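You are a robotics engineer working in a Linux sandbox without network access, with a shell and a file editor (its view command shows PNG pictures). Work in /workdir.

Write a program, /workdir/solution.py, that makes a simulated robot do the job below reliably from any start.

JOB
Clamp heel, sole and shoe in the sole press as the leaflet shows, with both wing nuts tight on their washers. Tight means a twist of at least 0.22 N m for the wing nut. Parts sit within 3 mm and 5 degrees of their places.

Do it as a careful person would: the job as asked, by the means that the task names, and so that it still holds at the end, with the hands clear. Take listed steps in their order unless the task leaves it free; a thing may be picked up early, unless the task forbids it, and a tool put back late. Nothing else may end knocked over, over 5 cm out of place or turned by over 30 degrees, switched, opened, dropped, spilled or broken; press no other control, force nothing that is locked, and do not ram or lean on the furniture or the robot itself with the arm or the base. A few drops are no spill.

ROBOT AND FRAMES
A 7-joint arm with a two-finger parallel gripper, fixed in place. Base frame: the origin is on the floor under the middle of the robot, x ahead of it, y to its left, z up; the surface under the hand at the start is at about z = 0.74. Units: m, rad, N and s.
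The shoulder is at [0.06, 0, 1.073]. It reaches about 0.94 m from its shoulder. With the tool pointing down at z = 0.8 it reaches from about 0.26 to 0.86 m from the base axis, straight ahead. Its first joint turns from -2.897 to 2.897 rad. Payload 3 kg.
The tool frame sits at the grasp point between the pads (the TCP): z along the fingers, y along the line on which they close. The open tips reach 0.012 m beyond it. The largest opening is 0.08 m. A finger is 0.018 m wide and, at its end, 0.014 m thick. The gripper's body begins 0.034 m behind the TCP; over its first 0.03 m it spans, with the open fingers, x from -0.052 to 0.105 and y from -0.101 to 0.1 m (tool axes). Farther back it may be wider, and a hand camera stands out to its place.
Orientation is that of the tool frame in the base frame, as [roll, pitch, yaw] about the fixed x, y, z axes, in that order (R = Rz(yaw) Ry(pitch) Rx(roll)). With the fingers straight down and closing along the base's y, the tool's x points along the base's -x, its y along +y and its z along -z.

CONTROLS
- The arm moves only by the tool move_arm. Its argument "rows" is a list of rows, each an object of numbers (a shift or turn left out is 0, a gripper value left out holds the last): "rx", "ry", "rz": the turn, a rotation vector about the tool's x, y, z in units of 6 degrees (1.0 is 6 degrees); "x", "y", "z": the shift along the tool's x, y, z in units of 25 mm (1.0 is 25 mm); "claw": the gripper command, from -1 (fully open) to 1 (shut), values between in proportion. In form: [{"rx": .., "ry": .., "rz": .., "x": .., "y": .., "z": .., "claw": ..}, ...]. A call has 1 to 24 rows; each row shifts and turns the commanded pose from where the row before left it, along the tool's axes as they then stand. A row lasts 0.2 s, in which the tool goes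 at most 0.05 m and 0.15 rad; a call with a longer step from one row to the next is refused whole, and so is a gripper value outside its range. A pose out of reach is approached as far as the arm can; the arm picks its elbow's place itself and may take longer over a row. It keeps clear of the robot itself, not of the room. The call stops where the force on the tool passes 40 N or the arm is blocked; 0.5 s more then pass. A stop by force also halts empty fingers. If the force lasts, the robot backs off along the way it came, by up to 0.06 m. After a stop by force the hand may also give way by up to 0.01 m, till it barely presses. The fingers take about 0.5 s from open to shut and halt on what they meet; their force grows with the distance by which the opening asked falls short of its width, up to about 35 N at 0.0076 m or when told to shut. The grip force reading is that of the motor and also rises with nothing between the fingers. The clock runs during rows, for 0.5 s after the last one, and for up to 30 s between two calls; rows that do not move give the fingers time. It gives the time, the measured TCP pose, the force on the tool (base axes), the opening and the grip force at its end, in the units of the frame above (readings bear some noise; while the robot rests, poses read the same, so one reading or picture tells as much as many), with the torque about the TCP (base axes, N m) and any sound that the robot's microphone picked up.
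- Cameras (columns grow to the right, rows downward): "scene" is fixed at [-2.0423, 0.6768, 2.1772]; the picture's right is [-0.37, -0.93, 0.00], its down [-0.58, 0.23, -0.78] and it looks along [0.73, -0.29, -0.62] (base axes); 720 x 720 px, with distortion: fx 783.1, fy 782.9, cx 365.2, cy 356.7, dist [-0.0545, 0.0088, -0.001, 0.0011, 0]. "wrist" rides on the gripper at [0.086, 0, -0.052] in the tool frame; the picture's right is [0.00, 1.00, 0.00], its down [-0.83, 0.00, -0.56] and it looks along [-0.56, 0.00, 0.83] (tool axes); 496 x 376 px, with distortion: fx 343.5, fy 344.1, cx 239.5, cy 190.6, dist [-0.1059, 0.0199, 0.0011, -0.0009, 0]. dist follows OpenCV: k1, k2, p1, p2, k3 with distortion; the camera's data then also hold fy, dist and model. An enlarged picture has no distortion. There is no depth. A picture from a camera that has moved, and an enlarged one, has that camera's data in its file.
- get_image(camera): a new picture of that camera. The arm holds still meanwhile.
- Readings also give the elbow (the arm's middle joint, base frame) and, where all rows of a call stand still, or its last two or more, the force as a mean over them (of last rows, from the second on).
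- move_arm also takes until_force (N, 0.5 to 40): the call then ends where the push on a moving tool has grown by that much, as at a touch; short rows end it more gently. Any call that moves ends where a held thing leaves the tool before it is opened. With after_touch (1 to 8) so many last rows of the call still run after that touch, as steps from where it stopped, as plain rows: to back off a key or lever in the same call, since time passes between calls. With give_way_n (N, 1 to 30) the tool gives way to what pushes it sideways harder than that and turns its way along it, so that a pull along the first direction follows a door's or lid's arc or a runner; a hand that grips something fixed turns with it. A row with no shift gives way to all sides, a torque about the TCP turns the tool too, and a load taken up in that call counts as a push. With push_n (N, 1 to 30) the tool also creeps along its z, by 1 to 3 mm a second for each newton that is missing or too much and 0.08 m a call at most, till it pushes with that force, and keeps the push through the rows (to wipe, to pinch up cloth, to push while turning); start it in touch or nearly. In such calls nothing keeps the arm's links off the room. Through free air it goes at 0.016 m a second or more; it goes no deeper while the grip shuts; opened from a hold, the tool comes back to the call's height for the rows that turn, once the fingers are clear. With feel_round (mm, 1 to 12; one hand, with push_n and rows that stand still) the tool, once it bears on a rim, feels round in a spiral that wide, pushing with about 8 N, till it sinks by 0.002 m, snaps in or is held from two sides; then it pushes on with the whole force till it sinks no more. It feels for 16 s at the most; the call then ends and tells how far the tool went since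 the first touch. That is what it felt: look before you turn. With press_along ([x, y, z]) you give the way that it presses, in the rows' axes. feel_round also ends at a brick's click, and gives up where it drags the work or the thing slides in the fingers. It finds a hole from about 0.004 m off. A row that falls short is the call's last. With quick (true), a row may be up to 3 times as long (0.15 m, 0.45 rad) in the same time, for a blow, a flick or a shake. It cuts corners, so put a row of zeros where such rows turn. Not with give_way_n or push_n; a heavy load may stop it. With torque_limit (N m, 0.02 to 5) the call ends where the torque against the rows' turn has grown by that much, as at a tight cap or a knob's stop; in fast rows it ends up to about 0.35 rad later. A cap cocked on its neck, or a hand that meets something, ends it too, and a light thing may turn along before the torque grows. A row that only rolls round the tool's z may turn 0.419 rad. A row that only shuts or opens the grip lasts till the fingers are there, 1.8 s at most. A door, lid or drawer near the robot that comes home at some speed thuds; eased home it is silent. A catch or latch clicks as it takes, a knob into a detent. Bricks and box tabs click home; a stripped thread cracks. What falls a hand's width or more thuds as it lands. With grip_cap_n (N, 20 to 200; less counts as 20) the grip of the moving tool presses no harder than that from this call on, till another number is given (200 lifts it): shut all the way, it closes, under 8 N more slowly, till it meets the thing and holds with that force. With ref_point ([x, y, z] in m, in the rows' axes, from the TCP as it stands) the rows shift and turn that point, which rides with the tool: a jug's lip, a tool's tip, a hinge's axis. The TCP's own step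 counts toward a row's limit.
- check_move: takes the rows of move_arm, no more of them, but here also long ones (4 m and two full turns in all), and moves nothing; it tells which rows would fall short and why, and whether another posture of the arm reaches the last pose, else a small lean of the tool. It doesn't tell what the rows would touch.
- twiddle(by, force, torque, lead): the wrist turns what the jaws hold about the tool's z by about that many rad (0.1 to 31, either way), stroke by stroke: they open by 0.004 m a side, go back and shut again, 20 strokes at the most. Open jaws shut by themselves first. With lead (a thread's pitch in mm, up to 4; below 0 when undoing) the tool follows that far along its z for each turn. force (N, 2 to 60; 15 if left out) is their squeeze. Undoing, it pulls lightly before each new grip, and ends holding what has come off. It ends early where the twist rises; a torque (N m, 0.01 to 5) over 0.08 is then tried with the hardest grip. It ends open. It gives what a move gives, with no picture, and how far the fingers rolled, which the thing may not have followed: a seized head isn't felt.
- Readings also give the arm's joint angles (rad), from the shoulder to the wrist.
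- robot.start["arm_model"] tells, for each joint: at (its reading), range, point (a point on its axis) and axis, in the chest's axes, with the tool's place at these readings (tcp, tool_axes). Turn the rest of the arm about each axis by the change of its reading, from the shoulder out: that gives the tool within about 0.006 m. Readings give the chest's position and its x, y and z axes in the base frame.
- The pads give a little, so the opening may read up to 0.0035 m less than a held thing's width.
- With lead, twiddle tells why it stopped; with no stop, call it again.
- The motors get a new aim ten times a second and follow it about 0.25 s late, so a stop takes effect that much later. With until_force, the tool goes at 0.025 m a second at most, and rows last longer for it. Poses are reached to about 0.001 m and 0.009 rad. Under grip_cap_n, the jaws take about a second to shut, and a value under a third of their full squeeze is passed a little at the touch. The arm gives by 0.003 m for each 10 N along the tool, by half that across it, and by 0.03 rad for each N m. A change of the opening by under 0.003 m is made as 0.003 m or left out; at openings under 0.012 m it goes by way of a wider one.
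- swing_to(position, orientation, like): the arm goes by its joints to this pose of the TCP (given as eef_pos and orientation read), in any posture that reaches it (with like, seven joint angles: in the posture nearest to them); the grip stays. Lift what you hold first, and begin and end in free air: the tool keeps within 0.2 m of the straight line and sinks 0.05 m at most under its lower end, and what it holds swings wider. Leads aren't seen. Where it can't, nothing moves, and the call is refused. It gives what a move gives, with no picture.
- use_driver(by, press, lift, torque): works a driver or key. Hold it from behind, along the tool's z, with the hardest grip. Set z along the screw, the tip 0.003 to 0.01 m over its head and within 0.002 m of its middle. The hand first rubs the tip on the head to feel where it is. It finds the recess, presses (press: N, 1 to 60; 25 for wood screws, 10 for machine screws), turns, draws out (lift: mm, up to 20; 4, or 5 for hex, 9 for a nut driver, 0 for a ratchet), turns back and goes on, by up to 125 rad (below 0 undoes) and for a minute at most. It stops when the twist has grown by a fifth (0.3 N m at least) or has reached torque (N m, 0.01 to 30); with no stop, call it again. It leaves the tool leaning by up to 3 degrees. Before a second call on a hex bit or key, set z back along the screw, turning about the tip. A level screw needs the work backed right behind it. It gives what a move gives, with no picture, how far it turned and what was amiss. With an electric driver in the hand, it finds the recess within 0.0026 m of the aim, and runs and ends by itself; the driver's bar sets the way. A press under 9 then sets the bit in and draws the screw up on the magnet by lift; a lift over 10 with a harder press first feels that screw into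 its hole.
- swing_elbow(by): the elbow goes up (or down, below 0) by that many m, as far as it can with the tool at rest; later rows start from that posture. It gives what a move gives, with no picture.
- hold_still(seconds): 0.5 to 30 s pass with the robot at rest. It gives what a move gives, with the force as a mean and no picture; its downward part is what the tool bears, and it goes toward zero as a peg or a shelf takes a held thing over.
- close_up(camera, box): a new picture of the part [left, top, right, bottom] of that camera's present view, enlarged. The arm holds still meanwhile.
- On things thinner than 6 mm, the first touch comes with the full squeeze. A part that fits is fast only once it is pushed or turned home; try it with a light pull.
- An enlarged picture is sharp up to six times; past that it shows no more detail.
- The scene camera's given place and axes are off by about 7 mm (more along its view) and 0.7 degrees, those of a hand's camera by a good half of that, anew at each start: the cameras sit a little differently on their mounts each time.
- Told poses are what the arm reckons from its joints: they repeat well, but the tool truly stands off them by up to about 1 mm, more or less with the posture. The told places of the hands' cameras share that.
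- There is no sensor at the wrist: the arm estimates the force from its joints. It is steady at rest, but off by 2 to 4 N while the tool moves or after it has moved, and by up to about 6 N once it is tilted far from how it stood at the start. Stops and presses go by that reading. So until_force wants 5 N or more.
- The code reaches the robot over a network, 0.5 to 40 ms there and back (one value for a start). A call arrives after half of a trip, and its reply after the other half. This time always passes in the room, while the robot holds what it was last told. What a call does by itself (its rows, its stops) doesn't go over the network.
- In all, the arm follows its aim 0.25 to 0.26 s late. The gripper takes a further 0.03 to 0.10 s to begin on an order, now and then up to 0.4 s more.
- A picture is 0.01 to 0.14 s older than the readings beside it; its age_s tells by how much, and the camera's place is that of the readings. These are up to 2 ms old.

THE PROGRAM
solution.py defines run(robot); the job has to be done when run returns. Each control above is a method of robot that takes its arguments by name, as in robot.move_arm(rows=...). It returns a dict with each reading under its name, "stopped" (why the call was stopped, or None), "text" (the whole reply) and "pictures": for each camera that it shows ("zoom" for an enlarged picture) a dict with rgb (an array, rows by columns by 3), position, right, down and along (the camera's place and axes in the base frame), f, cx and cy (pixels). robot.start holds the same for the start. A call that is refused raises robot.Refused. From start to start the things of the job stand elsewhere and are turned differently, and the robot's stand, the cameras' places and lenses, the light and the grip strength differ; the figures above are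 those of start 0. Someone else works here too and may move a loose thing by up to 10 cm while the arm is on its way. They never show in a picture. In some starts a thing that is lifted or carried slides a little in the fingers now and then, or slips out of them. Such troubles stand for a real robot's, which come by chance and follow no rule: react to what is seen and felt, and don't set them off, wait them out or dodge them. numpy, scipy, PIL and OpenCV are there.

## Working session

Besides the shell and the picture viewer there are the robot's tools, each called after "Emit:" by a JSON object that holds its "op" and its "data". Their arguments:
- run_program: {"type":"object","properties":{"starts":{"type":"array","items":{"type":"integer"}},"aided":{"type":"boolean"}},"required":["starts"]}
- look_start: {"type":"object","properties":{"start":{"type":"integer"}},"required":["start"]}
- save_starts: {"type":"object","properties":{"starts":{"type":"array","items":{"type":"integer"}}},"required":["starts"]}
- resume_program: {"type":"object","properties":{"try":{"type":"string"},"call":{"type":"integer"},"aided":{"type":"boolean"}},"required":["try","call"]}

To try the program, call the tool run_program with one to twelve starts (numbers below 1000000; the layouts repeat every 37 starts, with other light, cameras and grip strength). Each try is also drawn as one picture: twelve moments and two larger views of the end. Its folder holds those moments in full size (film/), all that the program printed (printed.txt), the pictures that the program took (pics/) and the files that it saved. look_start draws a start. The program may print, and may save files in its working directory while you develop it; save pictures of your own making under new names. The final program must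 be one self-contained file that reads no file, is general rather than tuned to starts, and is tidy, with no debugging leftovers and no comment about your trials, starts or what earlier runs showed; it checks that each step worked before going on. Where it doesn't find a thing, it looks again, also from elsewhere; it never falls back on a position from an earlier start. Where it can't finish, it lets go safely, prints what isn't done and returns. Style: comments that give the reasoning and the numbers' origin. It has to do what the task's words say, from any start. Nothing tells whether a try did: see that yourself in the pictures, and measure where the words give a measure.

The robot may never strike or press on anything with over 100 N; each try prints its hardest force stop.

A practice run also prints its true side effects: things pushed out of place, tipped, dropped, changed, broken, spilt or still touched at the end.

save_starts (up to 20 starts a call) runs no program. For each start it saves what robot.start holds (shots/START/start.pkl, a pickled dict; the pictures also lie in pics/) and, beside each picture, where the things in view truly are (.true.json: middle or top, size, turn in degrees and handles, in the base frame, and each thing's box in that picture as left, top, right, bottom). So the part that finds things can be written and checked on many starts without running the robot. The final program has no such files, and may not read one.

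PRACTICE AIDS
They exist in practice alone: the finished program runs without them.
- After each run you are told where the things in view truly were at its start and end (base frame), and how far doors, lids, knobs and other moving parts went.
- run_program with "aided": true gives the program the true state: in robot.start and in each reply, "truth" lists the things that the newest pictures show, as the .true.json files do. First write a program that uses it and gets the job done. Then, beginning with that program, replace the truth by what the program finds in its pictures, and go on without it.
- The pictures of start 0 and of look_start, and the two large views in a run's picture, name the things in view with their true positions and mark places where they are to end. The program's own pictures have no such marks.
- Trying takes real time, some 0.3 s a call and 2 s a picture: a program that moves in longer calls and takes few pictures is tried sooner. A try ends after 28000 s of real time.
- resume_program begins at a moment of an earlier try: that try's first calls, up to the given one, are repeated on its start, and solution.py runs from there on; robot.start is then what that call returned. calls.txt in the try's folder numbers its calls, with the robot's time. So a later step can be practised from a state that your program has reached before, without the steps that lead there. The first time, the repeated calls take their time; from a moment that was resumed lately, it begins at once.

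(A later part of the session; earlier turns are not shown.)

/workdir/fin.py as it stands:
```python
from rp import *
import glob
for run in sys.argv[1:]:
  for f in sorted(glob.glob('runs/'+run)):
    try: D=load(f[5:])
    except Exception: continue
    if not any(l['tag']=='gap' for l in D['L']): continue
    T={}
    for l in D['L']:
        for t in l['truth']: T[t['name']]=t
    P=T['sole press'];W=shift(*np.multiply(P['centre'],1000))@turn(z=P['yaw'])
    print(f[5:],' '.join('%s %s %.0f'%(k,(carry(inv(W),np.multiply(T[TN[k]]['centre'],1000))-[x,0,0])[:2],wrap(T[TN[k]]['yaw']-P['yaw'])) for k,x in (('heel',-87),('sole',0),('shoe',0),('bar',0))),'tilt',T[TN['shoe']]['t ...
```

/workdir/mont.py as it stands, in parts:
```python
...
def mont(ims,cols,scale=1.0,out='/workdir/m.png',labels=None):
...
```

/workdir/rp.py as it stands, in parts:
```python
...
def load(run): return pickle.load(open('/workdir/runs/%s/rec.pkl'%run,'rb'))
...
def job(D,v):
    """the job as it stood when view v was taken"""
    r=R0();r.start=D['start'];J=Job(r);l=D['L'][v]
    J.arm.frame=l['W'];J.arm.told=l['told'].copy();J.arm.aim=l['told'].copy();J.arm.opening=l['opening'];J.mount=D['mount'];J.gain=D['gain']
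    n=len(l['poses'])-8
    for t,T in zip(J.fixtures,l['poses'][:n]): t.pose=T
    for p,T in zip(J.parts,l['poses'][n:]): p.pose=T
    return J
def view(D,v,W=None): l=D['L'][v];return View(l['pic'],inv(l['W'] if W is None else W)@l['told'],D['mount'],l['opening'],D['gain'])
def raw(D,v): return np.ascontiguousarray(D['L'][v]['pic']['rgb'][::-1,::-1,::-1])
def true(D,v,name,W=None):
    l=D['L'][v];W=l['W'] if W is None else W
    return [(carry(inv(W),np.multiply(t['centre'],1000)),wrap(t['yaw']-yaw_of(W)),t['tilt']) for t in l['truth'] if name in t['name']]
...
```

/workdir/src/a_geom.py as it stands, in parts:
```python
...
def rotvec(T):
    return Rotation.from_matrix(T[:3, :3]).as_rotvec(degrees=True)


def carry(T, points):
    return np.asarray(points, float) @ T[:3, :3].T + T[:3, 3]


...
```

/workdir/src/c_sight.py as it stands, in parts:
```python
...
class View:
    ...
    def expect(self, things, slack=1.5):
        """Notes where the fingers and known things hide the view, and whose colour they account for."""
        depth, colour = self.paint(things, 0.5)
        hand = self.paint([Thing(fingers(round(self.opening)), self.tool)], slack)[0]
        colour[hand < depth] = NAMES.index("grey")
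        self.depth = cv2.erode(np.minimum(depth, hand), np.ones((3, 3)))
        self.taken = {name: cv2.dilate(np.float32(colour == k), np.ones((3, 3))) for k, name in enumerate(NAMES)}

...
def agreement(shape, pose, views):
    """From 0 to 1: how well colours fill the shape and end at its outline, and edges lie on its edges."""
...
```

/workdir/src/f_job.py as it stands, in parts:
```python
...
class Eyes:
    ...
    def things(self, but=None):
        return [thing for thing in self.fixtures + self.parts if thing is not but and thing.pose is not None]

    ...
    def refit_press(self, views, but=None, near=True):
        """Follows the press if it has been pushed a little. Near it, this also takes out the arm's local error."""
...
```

```bash
cd /workdir && cat src/c_sight.py
```

```text
from b_models import *
# ---------------------------------------------------------------- seeing

# With the board scaled to BOARD_COLOUR, each material keeps to one curve from shade to light:
# red minus green and green minus blue at these levels of green, then the range of green.
BOARD_COLOUR = np.array([146.0, 131, 105])
LEVELS = (0, 20, 50, 100, 170)
COLOURS = {
    "wood": ((0, 7, 12, 14.5, 15), (0, 9, 16, 24, 28), (0, 300)),
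    "tan": ((0, 17, 26, 30, 27), (0, 14, 26, 38, 50), (15, 300)),
    "brass": ((3, 14, 20, 25, 25), (0, 17, 37, 65, 85), (8, 300)),
    "yellow": ((0, 3, 7, 11, 13), (0, 17, 40, 70, 85), (70, 300)),
    "brown": ((4, 15, 15, 14, 14), (0, 7, 6, 5, 5), (5, 70)),
    "red": ((25, 50, 74, 90, 90), (0, 9, 15, 20, 20), (0, 130)),
    "green": ((0, -5, -9, -11, -10), (0, 1, 2, 2, 2), (15, 170)),
    "grey": ((0, 1, 1, 1, 0), (0, 0, 0, 0, -2), (0, 300)),
}
NAMES = list(COLOURS)


def colour_gain(pictures):
    """The factors that bring the light wood in the pictures to BOARD_COLOUR."""
    pixels = np.vstack([rgb[::4, ::4].reshape(-1, 3) for rgb in pictures]) + 1.0
    red, blue = pixels[:, 0] / pixels[:, 1], pixels[:, 2] / pixels[:, 1]
    wood = pixels[(red > 1.02) & (red < 1.3) & (blue > 0.66) & (blue < 0.92)]
    if len(wood) < 100:
        return np.ones(3)
    return BOARD_COLOUR / np.median(wood[wood[:, 1] >= np.percentile(wood[:, 1], 30)], axis=0)


def pick_up(image, places):
    """The image's values at places (..., 2) between the pixels."""
    flat = places.reshape(-1, 1, 2).astype(np.float32)
    values = [cv2.remap(image, flat[i:i + 30000], None, cv2.INTER_LINEAR, borderMode=cv2.BORDER_REPLICATE)
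              for i in range(0, len(flat), 30000)]
    return np.concatenate(values or [[]]).reshape(places.shape[:-1] + image.shape[2:])


class View:
    """An undistorted picture of the hand camera, with the poses of camera and tool in the press frame."""

    def __init__(self, picture, tool, mount, opening, gain):
        self.rgb, self.f = picture["rgb"], picture["f"]
        self.centre = np.array([picture["cx"], picture["cy"]]) - 0.5
        self.size = np.array(self.rgb.shape[1::-1])
        self.tool, self.camera, self.opening = tool, tool @ mount, opening
        self.balance(gain)

    def balance(self, gain):
        """Works out for each pixel how likely each material is."""
        self.image = cv2.GaussianBlur((self.rgb * gain).astype(np.float32), (0, 0), 0.8)
        smooth = cv2.GaussianBlur(self.image, (0, 0), 0.7)
        smooth[(self.rgb.min(2) > 200) & (np.ptp(self.rgb, axis=2) < 22)] = 250 * gain[0]   # glaring white has no cast left
        red, green, blue = cv2.split(smooth)
        odds = []
        for warm, yellow, (darkest, lightest) in COLOURS.values():
            warm, yellow = np.interp(green, LEVELS, warm), np.interp(green, LEVELS, yellow)
            expected = np.minimum(green + warm, 255 * gain[0])   # red is the first to be overexposed
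            misfit = ((red - expected) / (2.5 + 0.1 * abs(warm))) ** 2 \
                + ((green - blue - yellow) / (3 + 0.12 * abs(yellow))) ** 2 \
                + ((green - np.clip(green, darkest, lightest)) / 6) ** 2
            odds.append((1 + misfit / 6) ** -6 / (1 + 0.02 * abs(warm) + 0.02 * abs(yellow)))
        self.share = dict(zip(NAMES, (odds / (sum(odds) + 1e-4)).astype(np.float32)))

    def project(self, points):
        """Pixel places and depths of points in the press frame."""
        seen = carry(inv(self.camera), points)
        return seen[..., :2] / np.maximum(seen[..., 2:], 1) * self.f + self.centre, seen[..., 2]

    def rays(self, places):
        ahead = np.concatenate([(places - self.centre) / self.f, np.ones_like(places[..., :1])], -1)
        return ahead @ self.camera[:3, :3].T

    def paint(self, things, grow=0.0):
        """Depth and colour number of the things at every second pixel."""
        pixels = np.dstack(np.meshgrid(*(np.arange(0.0, n, 2) for n in self.size)))
        depth, colour = np.full(pixels.shape[:2], 1e6, np.float32), np.full(pixels.shape[:2], -1)
        for thing in things:
            eye = carry(inv(thing.pose), self.camera[:3, 3])
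            for solid in thing.shape.solids:
                places, far = self.project(carry(thing.pose, solid.corners))
                margin = 2 + 2 * grow * self.f / max(far.min(), 1) + 1e6 * (far.min() < 1)
                (u0, v0), (u1, v1) = np.clip([places.min(0) - margin, places.max(0) + margin], 0, 2000).astype(int) // 2
                patch = np.s_[v0:v1, u0:u1]
                if depth[patch].size:
                    rays = self.rays(pixels[patch].reshape(-1, 2)) @ thing.pose[:3, :3]
                    met = solid.hit(eye, rays, grow).reshape(depth[patch].shape)
                    colour[patch][met < depth[patch]] = NAMES.index(solid.looks) if solid.looks else -1
                    depth[patch] = np.minimum(depth[patch], met)
        return depth, colour

    def expect(self, things, slack=1.5):
        """Notes where the fingers and known things hide the view, and whose colour they account for."""
        depth, colour = self.paint(things, 0.5)
        hand = self.paint([Thing(fingers(round(self.opening)), self.tool)], slack)[0]
        colour[hand < depth] = NAMES.index("grey")
        self.depth = cv2.erode(np.minimum(depth, hand), np.ones((3, 3)))
        self.taken = {name: cv2.dilate(np.float32(colour == k), np.ones((3, 3))) for k, name in enumerate(NAMES)}

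    def shows(self, points):
        """Pixel places and depths of points, and whether each is in the picture and not hidden."""
        places, depth = self.project(points)
        inside = (places > 3).all(-1) & (places < self.size - 4).all(-1) & (depth > 20)
        u, v = np.moveaxis(np.clip(places, 0, self.size - 2).round().astype(int) // 2, -1, 0)
        return places, depth, inside & (depth < self.depth[v, u] + 3 + 4 * depth / self.f)

    def match(self, shape, pose, reach, by_colour):
        """Seeks the shape's edges up to reach mm to either side of where the pose puts them.

        Gives the edge points, the directions of search, the distances found and their weights. By
        colour only the outline is sought, which is sure from afar; else every edge, which is exact."""
        index, colour = shape.edges_from(carry(inv(pose), self.camera[:3, 3]))
        points = carry(pose, shape.points[index])
        places, depth, keep = self.shows(points)
        keep &= (colour != "") | (not by_colour)
        if not keep.any():
            return np.zeros((0, 3)), np.zeros((0, 3)), np.zeros(0), np.zeros(0)
        index, colour, points, places, depth = index[keep], colour[keep], points[keep], places[keep], depth[keep]
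        out = unit(np.cross(points - self.camera[:3, 3], shape.along[index] @ pose[:3, :3].T))
        out[(out * (shape.normals[index].sum(1) @ pose[:3, :3].T)).sum(1) < 0] *= -1
        across = (out @ self.camera[:3, :3])[:, :2]
        scale, across = norm(across, axis=1) * depth / self.f, unit(across)
        span = max(2.0, reach / np.median(scale))
        pace = max(0.5, span / 16)
        half = 5 if by_colour else 1
        steps = np.arange(-np.ceil(span / pace) - half - 1, np.ceil(span / pace) + half + 2) * pace
        lines = places[:, None] + across[:, None] * steps[:, None]
        if by_colour:
            values = np.zeros(lines.shape[:2])
            for name in set(colour):
                own = lines[colour == name]
                values[colour == name] = pick_up(self.share[name], own) * (pick_up(self.taken[name], own) < 0.5)
            sums = np.cumsum(values, 1) - values / 2
            change = (2 * sums[:, half:-half] - sums[:, :-2 * half] - sums[:, 2 * half:]) / half / 0.6
        else:
            aside = across[:, None, ::-1] * [1.5, -1.5]
            values = sum(pick_up(self.image, lines + k * aside) for k in (-1, 0, 1)) / 3
            change = norm(values[:, 2:] - values[:, :-2], axis=2) / 8
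        steps = steps[half + 1:-half - 1]
        before, here, after = change[:, :-2], change[:, 1:-1], change[:, 2:]
        peaks = here * ((here > before) & (here >= after))
        best = np.arange(len(points)), (peaks * np.exp(-0.8 * (steps / span) ** 2)).argmax(1)
        fine = (before - after)[best] / np.minimum((before - 2 * here + after)[best], -1e-6) / 2
        found = (steps[best[1]] + np.clip(fine, -1, 1) * pace) * scale
        return points, out, found, np.clip(1.4 * peaks[best] - 0.4, 0, 1)


def motion(axes, lever):
    """Turns small shifts and turns (degrees) on given axes into those of a point lever away from them."""
    return np.block([[axes, np.radians(np.cross(axes.T, lever).T)], [np.zeros((3, 3)), axes]])


FREE = (30, 30, 30, 20, 20, 20)      # how far a fit may go: mm along x, y, z, then degrees about them
STANDING = (30, 30, 3, 0, 0, 20)
SLIDING = (30, 30, 0, 0, 0, 20)


def fit(shape, pose, views, spread, reach, mount_spread=(0,) * 6, about=None):
    """Fits a pose that is up to reach mm off to the views. The spread counts on the axes of about, if
    given. With mount_spread it also corrects the camera's place on the hand, in all views alike."""
    rounds = [(r, True) for r in np.geomspace(reach, 2.5, int(2 + reach ** 0.5)) if reach > 2] \
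        + [(1.6, False), (1.2, False), (0.8, False), (0.8, False)]
    spread, gone = np.r_[spread, mount_spread], np.zeros(12)
    jitter = np.diag([0.25] * 3 + [0.04] * 3) ** 2   # what each view's own pose is off by
    for reach, by_colour in rounds:
        middle = carry(pose, shape.middle)
        axes = shift(*middle) if about is None else about
        own = motion(axes[:3, :3], middle - axes[:3, 3])
        matches = [view.match(shape, pose, reach, by_colour) for view in views]
        step = np.zeros(12)
        for _ in range(4):
            stiffness, pull = np.eye(12), -gone
            for view, (points, out, found, weight) in zip(views, matches):
                link = np.c_[own, -motion(view.camera[:3, :3], middle - view.camera[:3, 3])] * spread
                slope = np.c_[out, np.radians(np.cross(points - middle, out))]
                miss = found - slope @ link @ step
                weight = weight / (1 + (miss / (0.1 + reach / 3)) ** 2) / (0.5 + reach / 3) ** 2
                H, g = slope.T * weight @ slope, slope.T @ (weight * found)
                soften = link.T @ inv(np.eye(6) + H @ jitter)
                stiffness, pull = stiffness + soften @ H @ link, pull + soften @ g
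            step = np.linalg.solve(stiffness, pull)
        gone = gone + step
        pose = axes @ nudge((step * spread)[:6]) @ inv(axes) @ pose
        for view in views:
            view.camera = view.camera @ nudge((step * spread)[6:])
    return pose


def agreement(shape, pose, views):
    """From 0 to 1: how well colours fill the shape and end at its outline, and edges lie on its edges."""
    filled = area = met = sought = 0.0
    for view in views:
        depth, colour = view.paint([Thing(shape, pose)])
        scale = np.median(depth[depth < 1e6]) / view.f if depth.min() < 1e6 else 1
        band = 2 * int(min(shape.size / 5, 15) / scale / 2) + 1
        around = (cv2.dilate(np.uint8(colour >= 0), np.ones((band, band))) > 0) & (depth == 1e6)
        for name in shape.colours:
            share, own = view.share[name][::2, ::2], (colour == NAMES.index(name)) & (depth < view.depth + 3)
            filled += share[own].sum() * scale ** 2
            area += (own.sum() + share[around & (view.taken[name] == 0)].sum()) * scale ** 2
        found, weight = view.match(shape, pose, 2, False)[2:]
        met += (np.sqrt(weight) * (abs(found) < 0.45 + 0.6 * scale)).sum()
        sought += len(found)
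    return np.sqrt(filled / (area + 1) * met / (sought + 5))


def preference(shape, pose, other, views):
    """The area (mm²) whose colour speaks for one pose rather than the other, less that which speaks against."""
    area = 0.0
    for view in views:
        for T, sign in ((pose, 1), (other, -1)):
            depth, colour = view.paint([Thing(shape, T)])
            for name in shape.colours:
                own = (colour == NAMES.index(name)) & (depth < view.depth + 3) & (view.taken[name] == 0)
                area += sign * ((2 * view.share[name][::2, ::2][own] - 1) * (2 * depth[own] / view.f) ** 2).sum()
    return area


def footprint(shape, rest):
    """Points just under the top of a resting shape, by colour, and points beside it; from its middle."""
    place = rest @ shift(*-shape.middle)
    corners = carry(place, shape.corners)
    border = min(shape.size / 8, 10)
    low, high = corners.min(0) - 2 * border, corners.max(0) + 2 * border
    cell = np.sqrt(np.prod((high - low)[:2]) / 900)
    grid = np.mgrid[low[0]:high[0]:cell, low[1]:high[1]:cell, 0:1].reshape(3, -1).T
    eye = np.array([0, 0, 1e5])
    hits = np.array([s.hit(carry(inv(place), eye), (grid - eye) @ rest[:3, :3]) for s in shape.solids])
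    inside = hits.min(0) < np.inf
    tops = eye + (grid - eye)[inside] * hits.min(0)[inside, None] - [0, 0, 1.5]
    colour = np.array([s.colour or "" for s in shape.solids])[hits.argmin(0)[inside]]
    main = tops[colour == shape.colours[0]]
    away = norm(grid[:, None, :2] - main[:, :2], axis=2)
    beside = np.c_[grid[:, :2], main[away.argmin(1), 2]][abs(away.min(1) - 1.3 * border) < cell]
    groups = [(name, tops[colour == name], weight) for name, weight in zip(shape.colours, (1, 0.3))]
    return [(name, points[::1 + len(points) // 40], weight)
            for name, points, weight in groups + [(shape.colours[0], beside, -0.8)] if len(points)]


def presence(views, name, points):
    """How surely a colour is at points in space: its least share in the views that show them."""
    least = np.full(points.shape[:-1], 2.0)
    for view in views:
        places, _, shown = view.shows(points)
        share = view.share[name].copy()
        share[cv2.resize(view.taken[name], share.shape[::-1]) > 0] *= 0.4
        least[shown] = np.minimum(least[shown], pick_up(share, places[shown]))
    return np.where(least > 1, 0.3, least)


def guesses(shape, rests, views, low, high, ground, count=6):
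    """Likely poses within a box: many are thrown over the shape's colour, and the best are varied."""
    chance, name, seeds = np.random.default_rng(0), shape.colours[0], []
    for view in views:
        mask = (view.share[name][::2, ::2] > 0.5) & (view.taken[name] == 0)
        if mask.any():
            # A patch counts no more than the shape could cover, so that large ones don't take all throws.
            eye, patch = view.camera[:3, 3], cv2.connectedComponents(np.uint8(mask))[1][mask]
            odds = 1 / np.maximum(np.bincount(patch)[patch], 0.1 * (shape.size * view.f / eye[2]) ** 2)
            rays = view.rays(chance.choice(np.argwhere(mask)[:, ::-1] * 2.0, 8000, p=odds / odds.sum()))
            seeds.append(eye + rays * ((chance.uniform(low[2], high[2], 8000) - eye[2]) / rays[:, 2])[:, None])
    seeds = np.vstack(seeds + [np.zeros((0, 3))])
    seeds = seeds[((seeds > low) & (seeds < high)).all(1)]
    seeds = seeds[presence(views, name, seeds) > 0.35]
    if ground:
        seeds = seeds[distance_to(ground, seeds) < 0.6 * shape.size]
    found = []
    for rest in rests * (len(seeds) > 0):
        groups = footprint(shape, rest)
        turns = Rotation.from_euler("z", chance.uniform(0, 360, (3000, 1)), degrees=True)
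        places = chance.choice(seeds, 3000) - turns.apply(chance.choice(groups[0][1], 3000))
        loose = np.ones(6)
        if not ground:
            places[:, 2], loose[2:5] = shape.middle[2], 0
        for width in (1, 0.7, 0.5, 0.3, 0.2, 0):
            axes = turns.as_matrix().swapaxes(1, 2)
            score = sum(weight * presence(views, colour, places[:, None] + points @ axes).mean(1)
                        for colour, points, weight in groups)
            ends = places[:, None] + np.array([[0.5, 0, 0], [-0.5, 0, 0]]) * shape.size @ axes
            best, left = [], score.copy()
            for _ in range(count + 6):   # the best ones that differ from each other
                best.append(left.argmax())
                left[norm(ends - ends[best[-1]], axis=2).max(1) < shape.size / 4] = -9
            if width:
                again = np.repeat(best, 60)
                vary = chance.normal(size=(len(again), 6)) * width * loose
                vary[::60] = 0
                places = places[again] + vary[:, :3] * (2 + shape.size / 25)
                turns = Rotation.from_rotvec(vary[:, 3:] * [3, 3, 10], degrees=True) * turns[again]
        for i in best:
            pose = shift(*places[i]) @ turn(*turns[i].as_rotvec(degrees=True)) @ rest @ shift(*-shape.middle)
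            found.append((score[i], pose))
    found.sort(key=lambda entry: -entry[0])
    return [pose for score, pose in found[:count] if score > 0.3]


def best_of(shape, poses, views):
    """The pose that agrees best, as (agreement, pose)."""
    return max(((agreement(shape, pose, views), pose) for pose in poses), key=lambda entry: entry[0],
               default=(0.0, None))


def seek_near(thing, views):
    """Seeks a large, upright thing up to some 130 mm from where it is thought to be, as (agreement, pose)."""
    pose = thing.pose
    for reach, steps in ((70, [(x, y) for x in (-70, 0, 70) for y in (-50, 50)]), (16, [(x, 0) for x in range(-140, 141, 20)])):
        poses = [fit(thing.shape, pose @ shift(*step), views, SLIDING, reach) for step in steps]
        score, pose = best_of(thing.shape, poses, views)
    return score, pose


def recognise(shape, rests, views, low, high, known=(), hints=()):
    """Finds a shape within a box, as (agreement, pose). It lies on or against the known things; with
    none, it stands upright at height zero. Hints are poses to try besides the guesses."""
    reach, spread, ground = min(12, shape.size / 7), FREE if known else STANDING, placed(known)
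    poses, likely = [], guesses(shape, rests, views, low, high, ground)
    if shape is SHOE:   # on its side, it shows each view another patch of yellow
        likely += [pose for rest in rests[1:] for view in views for pose in guesses(shape, [rest], [view], low, high, ground, 2)]
    for guess, far in [(pose, reach) for pose in likely] + [(pose, far) for pose in hints for far in (2, reach)]:
        found = Thing(shape, fit(shape, guess, views, spread, far))
        for _ in range(3):   # one view alone tells heights badly: what floats goes down its line of sight
            gap = clearance(placed([found]), ground) if known else 0
            eyes = [view.camera[:3, 3] for view in views if view.shows(found.middle)[2]]
            rests_there = -12 < gap < 6   # the shapes have no holes, so a stud seems to be inside them
            poses += [found.pose] * bool(rests_there)
            if rests_there or not eyes:
                break
            sunk = shift(*gap * unit(found.middle - np.mean(eyes, 0))) @ found.pose
            found.pose = fit(shape, sunk, views, np.multiply(spread, (1, 1, 0, 1, 1, 1)), 2)
    pose = best_of(shape, poses, views)[1]
    if pose is None:
        return 0.0, None
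    score, pose = best_of(shape, [pose, fit(shape, pose, views, spread, 2)], views)
    for twin in shape.twins:   # in a close contest only the places where the two differ count
        rival = best_of(shape, [fit(shape, pose @ twin, views, spread, reach)], views)
        lead = score - rival[0]
        if (lead if abs(lead) > 0.06 else preference(shape, pose, pose @ twin, views)) < 0:
            score, pose = rival
    return score, pose
```

```bash
cd /workdir && cat src/d_arm.py src/e_plan.py | cut -c1-200 | head -400
```

```text
from a_geom import *
# ---------------------------------------------------------------- the arm

DOWN = np.diag([-1.0, 1, -1, 1])
# The hand camera's nominal place and axes in the tool frame, from the robot's description.
CAMERA = shift(86, 0, -52) @ turn(y=-34.2) @ turn(z=90)


def tool_at(x, y, z, heading):
    """Fingers straight down; heading is the way in which the camera then looks."""
    return shift(x, y, z) @ turn(z=heading) @ DOWN


def heading_of(T):
    return yaw_of(T @ DOWN)


def lean_of(T):
    return rotvec(T @ DOWN @ turn(z=-heading_of(T)))


class Arm:
    """Moves the tool to poses given in a work frame (at first the base, later the press)."""

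    def __init__(self, robot):
        self.robot = robot
        self.frame = np.eye(4)
        model = robot.start["arm_model"]
        chest = np.eye(4)
        chest[:3, :3] = np.transpose(robot.start["chest axes"])
        chest[:3, 3] = np.multiply(robot.start["chest position"], 1000)
        self.rest = np.array(model["at"])
        self.range = np.array(model["range"])
        self.pivots = carry(chest, np.multiply(model["point"], 1000))
        self.axes = unit(np.array(model["axis"]) @ chest[:3, :3].T)
        self.take(robot.start)
        self.rest_tool = self.told.copy()
        self.aim = self.told.copy()

    def take(self, reply):
        self.reply = reply
        self.told = shift(*np.multiply(reply["eef_pos"], 1000))
        self.told[:3, :3] = Rotation.from_euler("xyz", reply["orientation"]).as_matrix()
        self.torque = reply["moment"][2]
        self.opening = reply["opening"] * 1000

    @property
    def pose(self):
        """Where the tool is by its readings."""
        return inv(self.frame) @ self.told

    @property
    def target(self):
        """Where the tool was last sent; rows count from there."""
        return inv(self.frame) @ self.aim

    @property
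    def shoulder(self):
        return carry(inv(self.frame), self.pivots[1])

    def bearing(self, place):
        """The direction from the shoulder to a place."""
        d = np.asarray(place)[:2] - self.shoulder[:2]
        return np.degrees(np.arctan2(d[1], d[0]))

    def twist(self, T):
        """The heading as counted from the bearing. The last joint allows -119 to 209 degrees."""
        return wrap(heading_of(T) - self.bearing(T[:3, 3]) - 45) + 45

    def chain(self, angles):
        """The tool's pose, and each joint's pivot and axis, in the base frame."""
        T, pivots, axes = np.eye(4), [], []
        for pivot, axis, angle in zip(self.pivots, self.axes, angles - self.rest):
            pivots.append(carry(T, pivot))
            axes.append(T[:3, :3] @ axis)
            joint = turn(*np.degrees(axis * angle))
            joint[:3, 3] = pivot - joint[:3, :3] @ pivot
            T = T @ joint
        return T @ self.rest_tool, np.array(pivots), np.array(axes)

    def forearm(self, angles):
        _, pivots, axes = self.chain(angles)
        T = shift(*pivots[5])
        T[:3, :3] = np.c_[-axes[4], np.cross(axes[4], axes[5]), axes[5]]
        return inv(self.frame) @ T

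    def posture(self, T):
        """Joint angles for a pose, with no joint near its end, or None. The elbow is up, but close to
        the base it has to go out to one side."""
        if not -108 < self.twist(T) < 198:
            return None
        goal = self.frame @ T
        wrist = carry(goal, [0, 0, -207]) - self.pivots[0]
        swing, roll = np.arctan2(wrist[1], wrist[0]), -np.radians(self.twist(T))
        angles = self.solve(goal, [swing, 0.3, 0, 1.9, 0, 0.9, roll], 0.5)
        if angles is None and norm(wrist) < 330:
            angles = self.solve(goal, [swing + 0.9, -0.7, -1.1, 2.9, -1, 0.8, roll + 0.6], 1.2)
        return angles

    def solve(self, goal, angles, elbow_out):
        low, high = self.range[:, 0] + 0.1, self.range[:, 1] - 0.1
        low[1:5] = -1.35, -elbow_out, 0.7, -1.6   # the arm is fully stretched at 0.47 rad, and clumsy near that
        high[2:5] = elbow_out, 3.02, 1.6
        angles = np.array(angles)
        for _ in range(30):
            now, pivots, axes = self.chain(angles)
            error = np.r_[(goal - now)[:3, 3] / 300, np.radians(rotvec(goal @ inv(now)))]
            if norm(error) < 0.002:
                return angles
            J = np.c_[np.cross(axes, now[:3, 3] - pivots) / 300, axes].T
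            free = np.array([1, 1, 0.3, 1, 1, 1, 1])
            for _ in range(2):
                step = (J * free).T @ np.linalg.solve(J * free @ J.T + 1e-3 * np.eye(6), error)
                free = free * ~((angles <= low) & (step < 0) | (angles >= high) & (step > 0))
            angles = np.clip(angles + step * min(1, 0.5 / max(norm(step), 1e-9)), low, high)
        return None

    def reaches(self, *poses):
        return all(self.posture(T) is not None for T in poses)

    def between(self, A, B, pace, spin=8.0):
        """Poses from A to B, a row apart, turning the way round that the wrist allows."""
        sweep = self.twist(B) - self.twist(A) + wrap(self.bearing(B[:3, 3]) - self.bearing(A[:3, 3]))
        heading, lean, way = heading_of(A), lean_of(A), (B - A)[:3, 3]
        tip = lean_of(B) - lean
        count = max(1, int(np.ceil(norm(way) / pace)), int(np.ceil((abs(sweep) + norm(tip)) / spin)))
        return [shift(*(A[:3, 3] + t * way)) @ turn(*(lean + t * tip)) @ turn(z=heading + t * sweep) @ DOWN
                for t in np.arange(1, count + 1) / count]

    def follow(self, path, **options):
        """Runs a list of poses as rows. False if the robot stopped or fell short before the end."""
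        for first in range(0, len(path), 24):
            rows, before = [], self.target
            for T in path[first:first + 24]:
                step = inv(before) @ T
                values = np.r_[step[:3, 3] / 25, rotvec(step) / 6].round(6).tolist()
                rows.append(dict(zip(("x", "y", "z", "rx", "ry", "rz"), values)))
                before = T
            self.take(self.robot.move_arm(rows=rows, **options))
            self.aim = self.frame @ before
            off, askew = gap_between(self.aim, self.told)
            if self.reply["stopped"] or off > 12 or askew > 8:
                self.aim = self.told.copy()
                return False
        return True

    def move(self, *poses, pace=45.0, settle=0, **options):
        """Goes through the poses on straight lines, pace mm to a row."""
        for _ in range(2):
            path = [self.target]
            for T in poses:
                path += self.between(path[-1], T, pace)
            done = self.follow(path[1:] + path[-1:] * settle, **options)
            # Rows are relative, so the idea of the aim is drawn toward the readings to keep it from drifting.
            error = inv(self.aim) @ self.told
            near = norm(error[:3, 3]) < 4 and norm(rotvec(error)) < 1.5
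            self.aim = self.aim @ nudge(np.r_[error[:3, 3], rotvec(error)] * (0.25 if near else 1))
            if near:
                break
            poses = poses[-1:]
        return done and near

    def trim(self, T):
        """Takes out what a move has left between the readings and the pose T."""
        for _ in range(3):
            off, askew = gap_between(self.pose, T)
            if off > 0.25 or askew > 0.1:
                self.aim = self.told.copy()
                self.follow(self.between(self.pose, T, 10) + [T])
        self.aim = self.told.copy()

    def jaws(self, *widths):
        self.take(self.robot.move_arm(rows=[{"claw": float(np.clip(1 - w / 40, -1, 1))} for w in widths]))
        if self.reply["stopped"] and len(widths) > 1:
            self.jaws(widths[-1])

    def roll(self, angle, pace, **options):
        """Turns the tool about its own axis (clockwise from above), pace degrees to a row."""
        count = int(np.ceil(abs(angle) / pace))
        return self.follow([self.target @ turn(z=a) for a in np.linspace(0, angle, count + 1)[1:]], **options)

    def raise_elbow(self):
        """The elbow wanders off to one side while the wrist rolls, and that uses up the wrist's range."""
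        here = self.target
        high = shift(z=max(0, 260 - here[2, 3])) @ here   # a swing may sink by 50 mm
        angles = self.posture(high)
        if angles is not None and abs(angles[2]) < 0.5 and abs(angles - self.reply["joint angles"])[::2].max() > 0.7:
            self.move(high)
            orientation = Rotation.from_matrix(self.aim[:3, :3]).as_euler("xyz")
            self.take(self.robot.swing_to(position=(self.aim[:3, 3] / 1000).tolist(),
                                          orientation=orientation.tolist(), like=angles.tolist()))
            self.move(here, settle=2)
from c_sight import *
from d_arm import *
# ---------------------------------------------------------------- the parts and how they can be held

# A grip is a pair of contacts, width apart along the y of its frame. The tool may pitch about that
# line, and the contacts lie ahead mm beyond the TCP. Up to a pitch of exact, it will do for fitting
# the part into the press; other grips only serve to set a part down for a better one. In a rough
# grip the part may turn as the fingers close, so it can only be brought out into the open.
Grip = namedtuple("Grip", "frame width ahead pitch exact cost rough", defaults=(-1, 0, False))
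Grasp = namedtuple("Grasp", "cost pose width exact rough by_touch opening")
# A plan takes a part with a grasp and lets it go at a pose, from which it settles at rest (None: its place).
Plan = namedtuple("Plan", "cost grasp pose rest")
NO_PLAN = Plan(np.inf, None, None, None)
HOVER = 55.0   # a grasp begins this far back along the fingers, where the camera sees the part well


class Part(Thing):
    """A loose thing with its place in the press and the ways in which it can lie about.

    It comes down from drop_in mm over its place, which clears pins or studs. Let go at a tilt of up
    to flop degrees, it rocks upright. For a part that spins, any turn about the vertical will do."""

    def __init__(self, name, shape, goal, drop_in, grips, rests=(), sides=(), flop=0, spins=False):
        super().__init__(shape)
        self.name, self.goal, self.drop_in, self.grips = name, goal, drop_in, grips
        self.rests, self.sides, self.flop, self.spins = [np.eye(4), *rests, *sides], sides, flop, spins
        self.fitted = False

    def is_in_place(self, slack=0.0):
        """The limits leave room for the error of seeing within the 3 mm and 5 degrees allowed."""
        off = self.middle - carry(self.goal, self.shape.middle)
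        if self.spins:   # what is round a stud and low enough can't be wrong
            return norm(off[:2]) < 3 and -9 < off[2] < (1.4 if self.shape is NUT else 3) and tilt_of(self.pose) < 7
        return norm(off[:2]) < 1.7 + slack and abs(off[2]) < 2.5 + slack and gap_between(self.pose, self.goal)[1] < 2.8 + slack


def parts_in_order():
    """The leaflet's order. Each place is on top of the part before."""
    across = turn(z=90)
    parts = [
        Part("heel", HEEL, shift(-87, 0, 14.6), 42,
             [Grip(shift(5, 0.6, 11), 57.5, 4, 50, 20), Grip(shift(0, 0, 11) @ across, 64, 4, 50, cost=3)]
             + [Grip(shift(2, 0.6, 11) @ turn(z=a), 62, 4, 40, rough=True) for a in (-22, 22)]),
        Part("sole", SOLE, shift(0, 0, 30.5), 28,
             [Grip(shift(x, y, 3) @ turn(x=roll), width, 5, 40, 20, abs(roll) - (x + 15) / 8) for roll in (0, -5, 5)
              for x, y, width in ((-15, 4.5, 53), (-42, 2.5, 53), (-68, 0.8, 57.5), (-88, 0.4, 57.5))]),
        # The shoe narrows upward and holds only low down, with the palm just over the last.
        Part("shoe", SHOE, shift(0, 0, 36.3), 22,
             [Grip(shift(-35, 2.2, 29), 46, 8.5, 20, 20), Grip(shift(-62, 1, 29), 46, 8.5, 20, cost=4),
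              Grip(shift(-2, 4.5, 20), 48, 8.5, 50, cost=4), Grip(shift(42, 0, 12), 72, 7, 50, cost=10)]
             + [Grip(shift(x, 2, high / 2) @ turn(x=90), high, 5, 180, cost=x / 5) for x, high in ((24, 46.5), (45, 40))]
             + [Grip(shift(x, 3 - a / 6, z) @ turn(x=a), 64, 5, 60, rough=True)
                for x, z, a in ((18, 18, 30), (18, 18, -30), (5, 28, 60), (5, 28, -60))],
             [turn(x=55), turn(x=-55)], [turn(x=116), turn(x=-116)], flop=45),
        Part("bar", BAR, shift(0, 0, BAR_TOP - 18), 37,
             [Grip(shift(x, 0, 9), 32, 3, 20, 20, abs(x - 5) / 5) for x in (5, -25, 35)]
             + [Grip(shift(x, 0, 9) @ turn(x=90), 18, 2, 180, cost=abs(x - 5) / 5) for x in (5, -24, 42)]
             + [Grip(shift(69.5, 0, -25) @ across, 22, 3, 180, cost=12)],
             [turn(y=-12), turn(x=180)], [turn(x=90), turn(x=-90)], flop=48)]
    ends = (("heel", -STUD_X), ("toe", STUD_X))   # the far end first, so that nothing is carried over a fitted one
    parts += [Part(f"washer at the {end}", WASHER, shift(x, 0, BAR_TOP), 19,
                   [Grip(shift(z=1.7) @ turn(z=a), 26, 7.5, 50, 10) for a in range(0, 180, 20)],
                   [turn(x=25)], spins=True) for end, x in ends]
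    parts += [Part(f"wing nut at the {end}", NUT, shift(x, 0, NUT_START), 9,
                   [Grip(shift(z=7), 17, 8, 40, 0), Grip(shift(z=14.5) @ across, 41.5, 5, 180, cost=4)]
                   + [Grip(shift(x, 0, 17.5), 3.4, 7, 40, cost=2) for x in (-15, 15)]
                   + [Grip(shift(z=8) @ turn(z=a), 21, 6, 50, rough=True) for a in (-45, -22, 22, 45)]
                   + [Grip(shift(x, 0, z) @ turn(y=a) @ across, width, 5, 180, rough=True)
                      for x, z, a, width in ((5.5, 11.5, -42, 35), (1.5, 14, -18, 40), (-1.5, 14, 18, 40),
                                             (-5.5, 11.5, 42, 35), (0, 8, 90, 18))],
                   [turn(x=35), turn(y=35), turn(y=19) @ turn(x=90), turn(y=-19) @ turn(x=90), turn(x=180)],
                   [turn(x=118.5), turn(x=-118.5)], flop=21, spins=True) for end, x in ends]
    return parts


WAYS = [carry(turn(z=angle), (length, 0, 0)) for length in (15, 30, 50, 80) for angle in range(0, 360, 15)]
CELL = 8
GRID = np.moveaxis(np.mgrid[-720:721:CELL, -400:441:CELL], 0, -1)


def over_press(points):
    return (abs(points[..., :2]) < (190, 80)).all(-1)


def height_over(relief, poses, outline):
    """How far each of the poses has to rise for an outline that rides on it to clear the relief."""
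    points = np.moveaxis(poses[..., :3, :] @ outline, -2, -1)
    cells = np.clip((points[..., :2] - GRID[0, 0]) / CELL + 0.5, 0, np.array(relief.shape) - 1).astype(int)
    return (relief[cells[..., 0], cells[..., 1]] - points[..., 2]).max(-1)


class Planner:
    """Finds grasps and ways for the hand among obstacles."""

    def __init__(self, arm, things, board, failures):
        self.arm, self.board, self.failures = arm, board, failures
        self.reserved = []   # room that has to stay free when a part is set down
        self.obstacles = placed(things + [Thing(KEEP_OUT, board), Thing(COLUMN, shift(*arm.shoulder))])

    def finger_room(self, tool, *openings):
        return clearance(placed(Thing(fingers(round(opening)), tool) for opening in openings), self.obstacles, 6.0)

    def room(self, tool, opening, load=None, least=60.0):
        """The room round hand, fingers and a load (given in the tool frame)."""
        things = [Thing(HAND, tool), Thing(fingers(round(opening)), tool)]
        return clearance(placed(things + ([Thing(load.shape, tool @ load.pose)] if load else [])), self.obstacles, least)

    def arm_room(self, tool):
        """The room round the forearm; not a number if the pose is out of reach."""
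        angles = self.arm.posture(tool)
        return np.nan if angles is None else clearance(placed([Thing(FOREARM, self.arm.forearm(angles))]), self.obstacles, 30.0)

    def failed(self, tool):
        """How often much the same pose has come to nothing."""
        return sum(np.less(gap_between(tool, T), (12, 15)).all() for T in self.failures)

    def strain(self, tool, opening):
        """What it costs to have the hand at a pose and to draw it out again; infinite if it can't be."""
        lean = norm(lean_of(tool))
        if lean > 85 or carry(tool, HAND.corners)[:, 2].min() < BENCH_TOP + 3:
            return np.inf
        room = clearance(placed([Thing(HAND, tool)]), self.obstacles, 12.0)
        hover = tool @ shift(z=-HOVER)
        way_out = [tool @ shift(z=-HOVER / 3), tool @ shift(z=-HOVER * 2 / 3)] + [shift(z=z) @ hover for z in (0, 30, 60, 90)]
        if room < 1.8 or any(self.room(T, opening, least=2.0) < 1.5 for T in way_out):
            return np.inf
        arm_room = self.arm_room(tool)
        if not arm_room > 4 or not self.arm.reaches(hover, shift(z=50) @ tool, shift(z=90) @ hover):
            return np.inf
        return 0.1 * lean + 20 / room + (120 / arm_room - 4) + 8 * self.failed(tool) \
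            + 0.05 * max(0, abs(self.arm.twist(tool) - 45) - 115)

    def grasps(self, part, thorough=False):
        """The grasps that the part allows as it lies, cheapest first. A thorough search goes in finer
        steps, and also tries the rough grips and the corners of the pads."""
        found, itself = [], placed([part])
        asides = (0, -4, 4) + (-7, 7) * thorough
        for grip, side, pitch, aside in ((grip, side, pitch, aside) for grip in part.grips if thorough or not grip.rough
                                         for side in (0, 180)
                                         for pitch in np.arange(-grip.pitch, grip.pitch + 1, 2.5 if thorough else 10)
                                         for aside in ((0,) if abs(pitch) <= grip.exact else asides)):
            line = part.pose @ grip.frame @ turn(z=side) @ turn(y=pitch) @ DOWN
            exact, tool = abs(pitch) <= grip.exact, line
            slope = np.degrees(np.arcsin(np.clip(line[2, 1], -1, 1)))
            if line[2, 2] > -0.6 or (part.spins and abs(slope) > 28):
                continue
            if part.spins and (not exact or abs(slope) > 16):   # level jaws let both fingertips reach the ground
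                exact, tool = False, line @ turn(*(-slope * unit(np.cross([0, 1, 0], line[2, :3]))))
            for back in np.arange(grip.ahead, 11.6, 0.75):
                T = tool @ shift(aside, 0, -back)
                contacts = carry(inv(T) @ line, [(0, -grip.width / 2, 0), (0, grip.width / 2, 0)])
                on_pad = min(12 - contacts[:, 2].max(), 9 - abs(contacts[:, 0]).max())
                if on_pad < 0.5:
                    break
                need = -0.8 if on_pad < 1.3 else 0.1   # at the very tips, touch decides
                for spare in (18, 10) + (6,) * thorough:
                    opening = min(80, grip.width + spare)
                    room = self.finger_room(T, opening, grip.width - 4)   # the pads give
                    by_touch = on_pad < 3 and room < 1.5
                    if room > need and (not by_touch or self.finger_room(T, opening) < room + 1):
                        break
                else:
                    continue
                hand = placed([Thing(HAND, T)])
                if clearance(hand, itself + self.obstacles, 2.0) > 1.8:
                    cost = grip.cost + self.strain(T, opening) + 8 / on_pad + 3 / (1 + abs(room)) \
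                        + 0.1 * abs(pitch) * exact + 20 / spare
                    by_touch = by_touch or clearance(hand, itself) < 3
                    if cost < np.inf:
                        found.append(Grasp(cost, inv(part.pose) @ T, grip.width, exact, grip.rough, by_touch, opening))
                    break
        return sorted(found, key=lambda grasp: grasp.cost)

    def release_cost(self, grasp, pose):
        """What it costs to let go at a pose. Fingertips that stand out below the part may land first."""
        tool = pose @ grasp.pose
        if carry(tool, HAND.corners)[:, 2].min() > 2:
            for short in (0, 2, 4.5):
                room = self.finger_room(shift(z=short) @ tool, grasp.width, grasp.width + 9)
                if room > 0:
                    return short + 2 / (1 + room) + self.strain(tool, grasp.width + 9)
        return np.inf

    def goal_for(self, part, grasp):
        """The cheapest way to fit the part with a grasp, as (cost, pose)."""
        if not grasp.exact:
            return np.inf, None
        goals = [part.goal]
        if part.spins:   # a nut goes on with the wrist wound back, ready for the first turn
            twists = (180, 160) if part.shape is NUT else range(-30, 91, 30)
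            goals = [part.goal @ turn(z=twist - self.arm.twist(part.goal @ grasp.pose)) for twist in twists]
        return min(((self.release_cost(grasp, goal), goal) for goal in goals), key=lambda entry: entry[0])

    def direct(self, part, grasps):
        """The best way to take the part straight to its place."""
        best = NO_PLAN
        for grasp in grasps:
            if grasp.cost + 2.5 < best.cost:
                cost, goal = self.goal_for(part, grasp)
                if grasp.cost + cost < best.cost:
                    best = Plan(grasp.cost + cost, grasp, goal, None)
        return best

    def above(self, level):
        return [body for body in self.obstacles + self.reserved if body[3][2] > level + 0.5]

    def spots(self, part, attitude, count):
        """Free poses on the board, or on the bench beside it, for a part in that attitude, each with a
```

```bash
cd /workdir && export OMP_NUM_THREADS=1 OPENBLAS_NUM_THREADS=1 && cat > q1.py <<'E'
from rp import *
D=load('033_start40')
for vs in ((63,64,65),(68,69,70),(73,74,75)):
    J=job(D,vs[-1]);p=J.parts[2]
    views=[view(D,v,D['L'][vs[-1]]['W']) for v in vs]
    J.refit_press(views,near=True)
    for v in views: v.expect(J.things(but=p))
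    print(true(D,vs[-1],'shoe'), true(D,vs[-1],'press'))
    for nm,(st,sp,re) in dict(free=(p.goal,FREE,4),stand=(p.goal,STANDING,4),slide=(p.goal,SLIDING,4),slide2=(p.goal,SLIDING,2)).items():
        T=fit(SHOE,st,views,sp,re)
        print(nm,T[:3,3].round(1),rotvec(T).round(1),round(agreement(SHOE,T,views),3),(carry(T,SHOE.middle)-carry(p.goal,SHOE.middle)).round(1))
mont([raw(D,v) for v in (63,64,65,68,69,70)])
E
python q1.py; cat mont.py; python fin.py '033_start40'
```

```text
[(array([ 1.3 , -1.12, 70.96]), np.float64(0.05391071617239618), 0)] [(array([   0.04, -170.82,   39.96]), np.float64(0.05391071617239618), 0), (array([345.65,   9.81,   8.96]), np.float64(0.05391071617239618), 0), (array([345.  , -50.29,   8.96]), np.float64(0.05391071617239618), 0), (array([-0.12, -1.12, 71.96]), np.float64(0.05391071617239618), 0), (array([  0.65, -61.22,  22.96]), np.float64(0.05391071617239618), 0), (array([ 42.07, 254.89, 123.96]), np.float64(5.053910716172396), 0)]
free [ 0.1  2.1 36.3] [2.7 0.9 0.2] 0.813 [ 0.6  0.5 -0.1]
stand [ 1.1 -0.5 36.8] [ 0.   0.  -0.1] 0.731 [ 1.1 -0.5  0.5]
slide [ 1.  -0.4 36.3] [ 0.   0.  -0.1] 0.722 [ 1.  -0.4  0. ]
slide2 [ 1.  -0.4 36.3] [ 0.   0.  -0.1] 0.722 [ 1.  -0.4  0. ]
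[(array([ 0.39, -0.37, 70.97]), np.float64(-0.970530892015887), 0)] [(array([  -0.22, -170.78,   39.97]), np.float64(0.029469107984112952), 0), (array([345.46,   9.71,   8.97]), np.float64(0.029469107984112952), 0), (array([344.78, -50.39,   8.97]), np.float64(0.029469107984112952), 0), (array([-0.31, -1.07, 71.97]), np.float64(0.029469107984112952), 0), (array([  0.43, -61.18,  22.97]), np.float64(0.029469107984112952), 0), (array([ 41.98, 254.92, 123.97]), np.float64(5.029469107984113), 0)]
free [-0.1  1.8 36.5] [ 2.5  0.6 -1.4] 0.818 [0.3 0.2 0.2]
stand [ 0.6 -0.5 36.9] [ 0.   0.  -1.5] 0.77 [ 0.6 -0.5  0.6]
slide [ 0.5 -0.3 36.3] [ 0.   0.  -1.4] 0.754 [ 0.5 -0.4  0. ]
slide2 [ 0.5 -0.3 36.3] [ 0.   0.  -1.4] 0.752 [ 0.5 -0.4  0. ]
[(array([ 0.41, -0.47, 70.96]), np.float64(-0.9769925048856578), 0)] [(array([  -0.23, -170.89,   39.96]), np.float64(0.02300749511434219), 0), (array([345.47,   9.56,   8.96]), np.float64(0.02300749511434219), 0), (array([344.79, -50.54,   8.96]), np.float64(0.02300749511434219), 0), (array([-0.3 , -1.18, 71.96]), np.float64(0.02300749511434219), 0), (array([  0.43, -61.28,  22.96]), np.float64(0.02300749511434219), 0), (array([ 42.02, 254.81, 123.96]), np.float64(5.023007495114342), 0)]
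free [-0.4  2.7 36.2] [ 3.2  0.8 -1.1] 0.822 [ 0.1  0.7 -0.1]
stand [ 0.5 -0.3 36.6] [ 0.   0.  -1.2] 0.746 [ 0.5 -0.3  0.3]
slide [ 0.4 -0.2 36.3] [ 0.   0.  -1.2] 0.735 [ 0.4 -0.2  0. ]
slide2 [ 0.4 -0.2 36.3] [ 0.   0.  -1.2] 0.735 [ 0.4 -0.2  0. ]
import sys,cv2,numpy as np
def mont(ims,cols,scale=1.0,out='/workdir/m.png',labels=None):
    ims=[cv2.imread(i) if isinstance(i,str) else i for i in ims]
    h=max(i.shape[0] for i in ims);w=max(i.shape[1] for i in ims)
    rows=(len(ims)+cols-1)//cols
    M=np.zeros((rows*h,cols*w,3),np.uint8)
    for k,i in enumerate(ims):
        if i.ndim==2: i=cv2.cvtColor(i,cv2.COLOR_GRAY2BGR)
        M[k//cols*h:k//cols*h+i.shape[0],k%cols*w:k%cols*w+i.shape[1]]=i
        if labels: cv2.putText(M,str(labels[k]),(k%cols*w+4,k//cols*h+int(16/min(scale,1))),0,0.5/min(scale,1),(0,255,255),1 if scale>0.7 else 2)
    cv2.imwrite(out,cv2.resize(M,None,fx=scale,fy=scale,interpolation=cv2.INTER_AREA if scale<1 else cv2.INTER_CUBIC))
if __name__=='__main__':
    f=sys.argv[3:]
    mont(f,int(sys.argv[1]),float(sys.argv[2]),labels=[x.split('/')[-1][:-4] for x in f])Traceback (most recent call last):
  File "/workdir/q1.py", line 12, in <module>
    mont([raw(D,v) for v in (63,64,65,68,69,70)])
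    ~~~~^^^^^^^^^^^^^^^^^^^^^^^^^^^^^^^^^^^^^^^^^
TypeError: mont() missing 1 required positional argument: 'cols'
```

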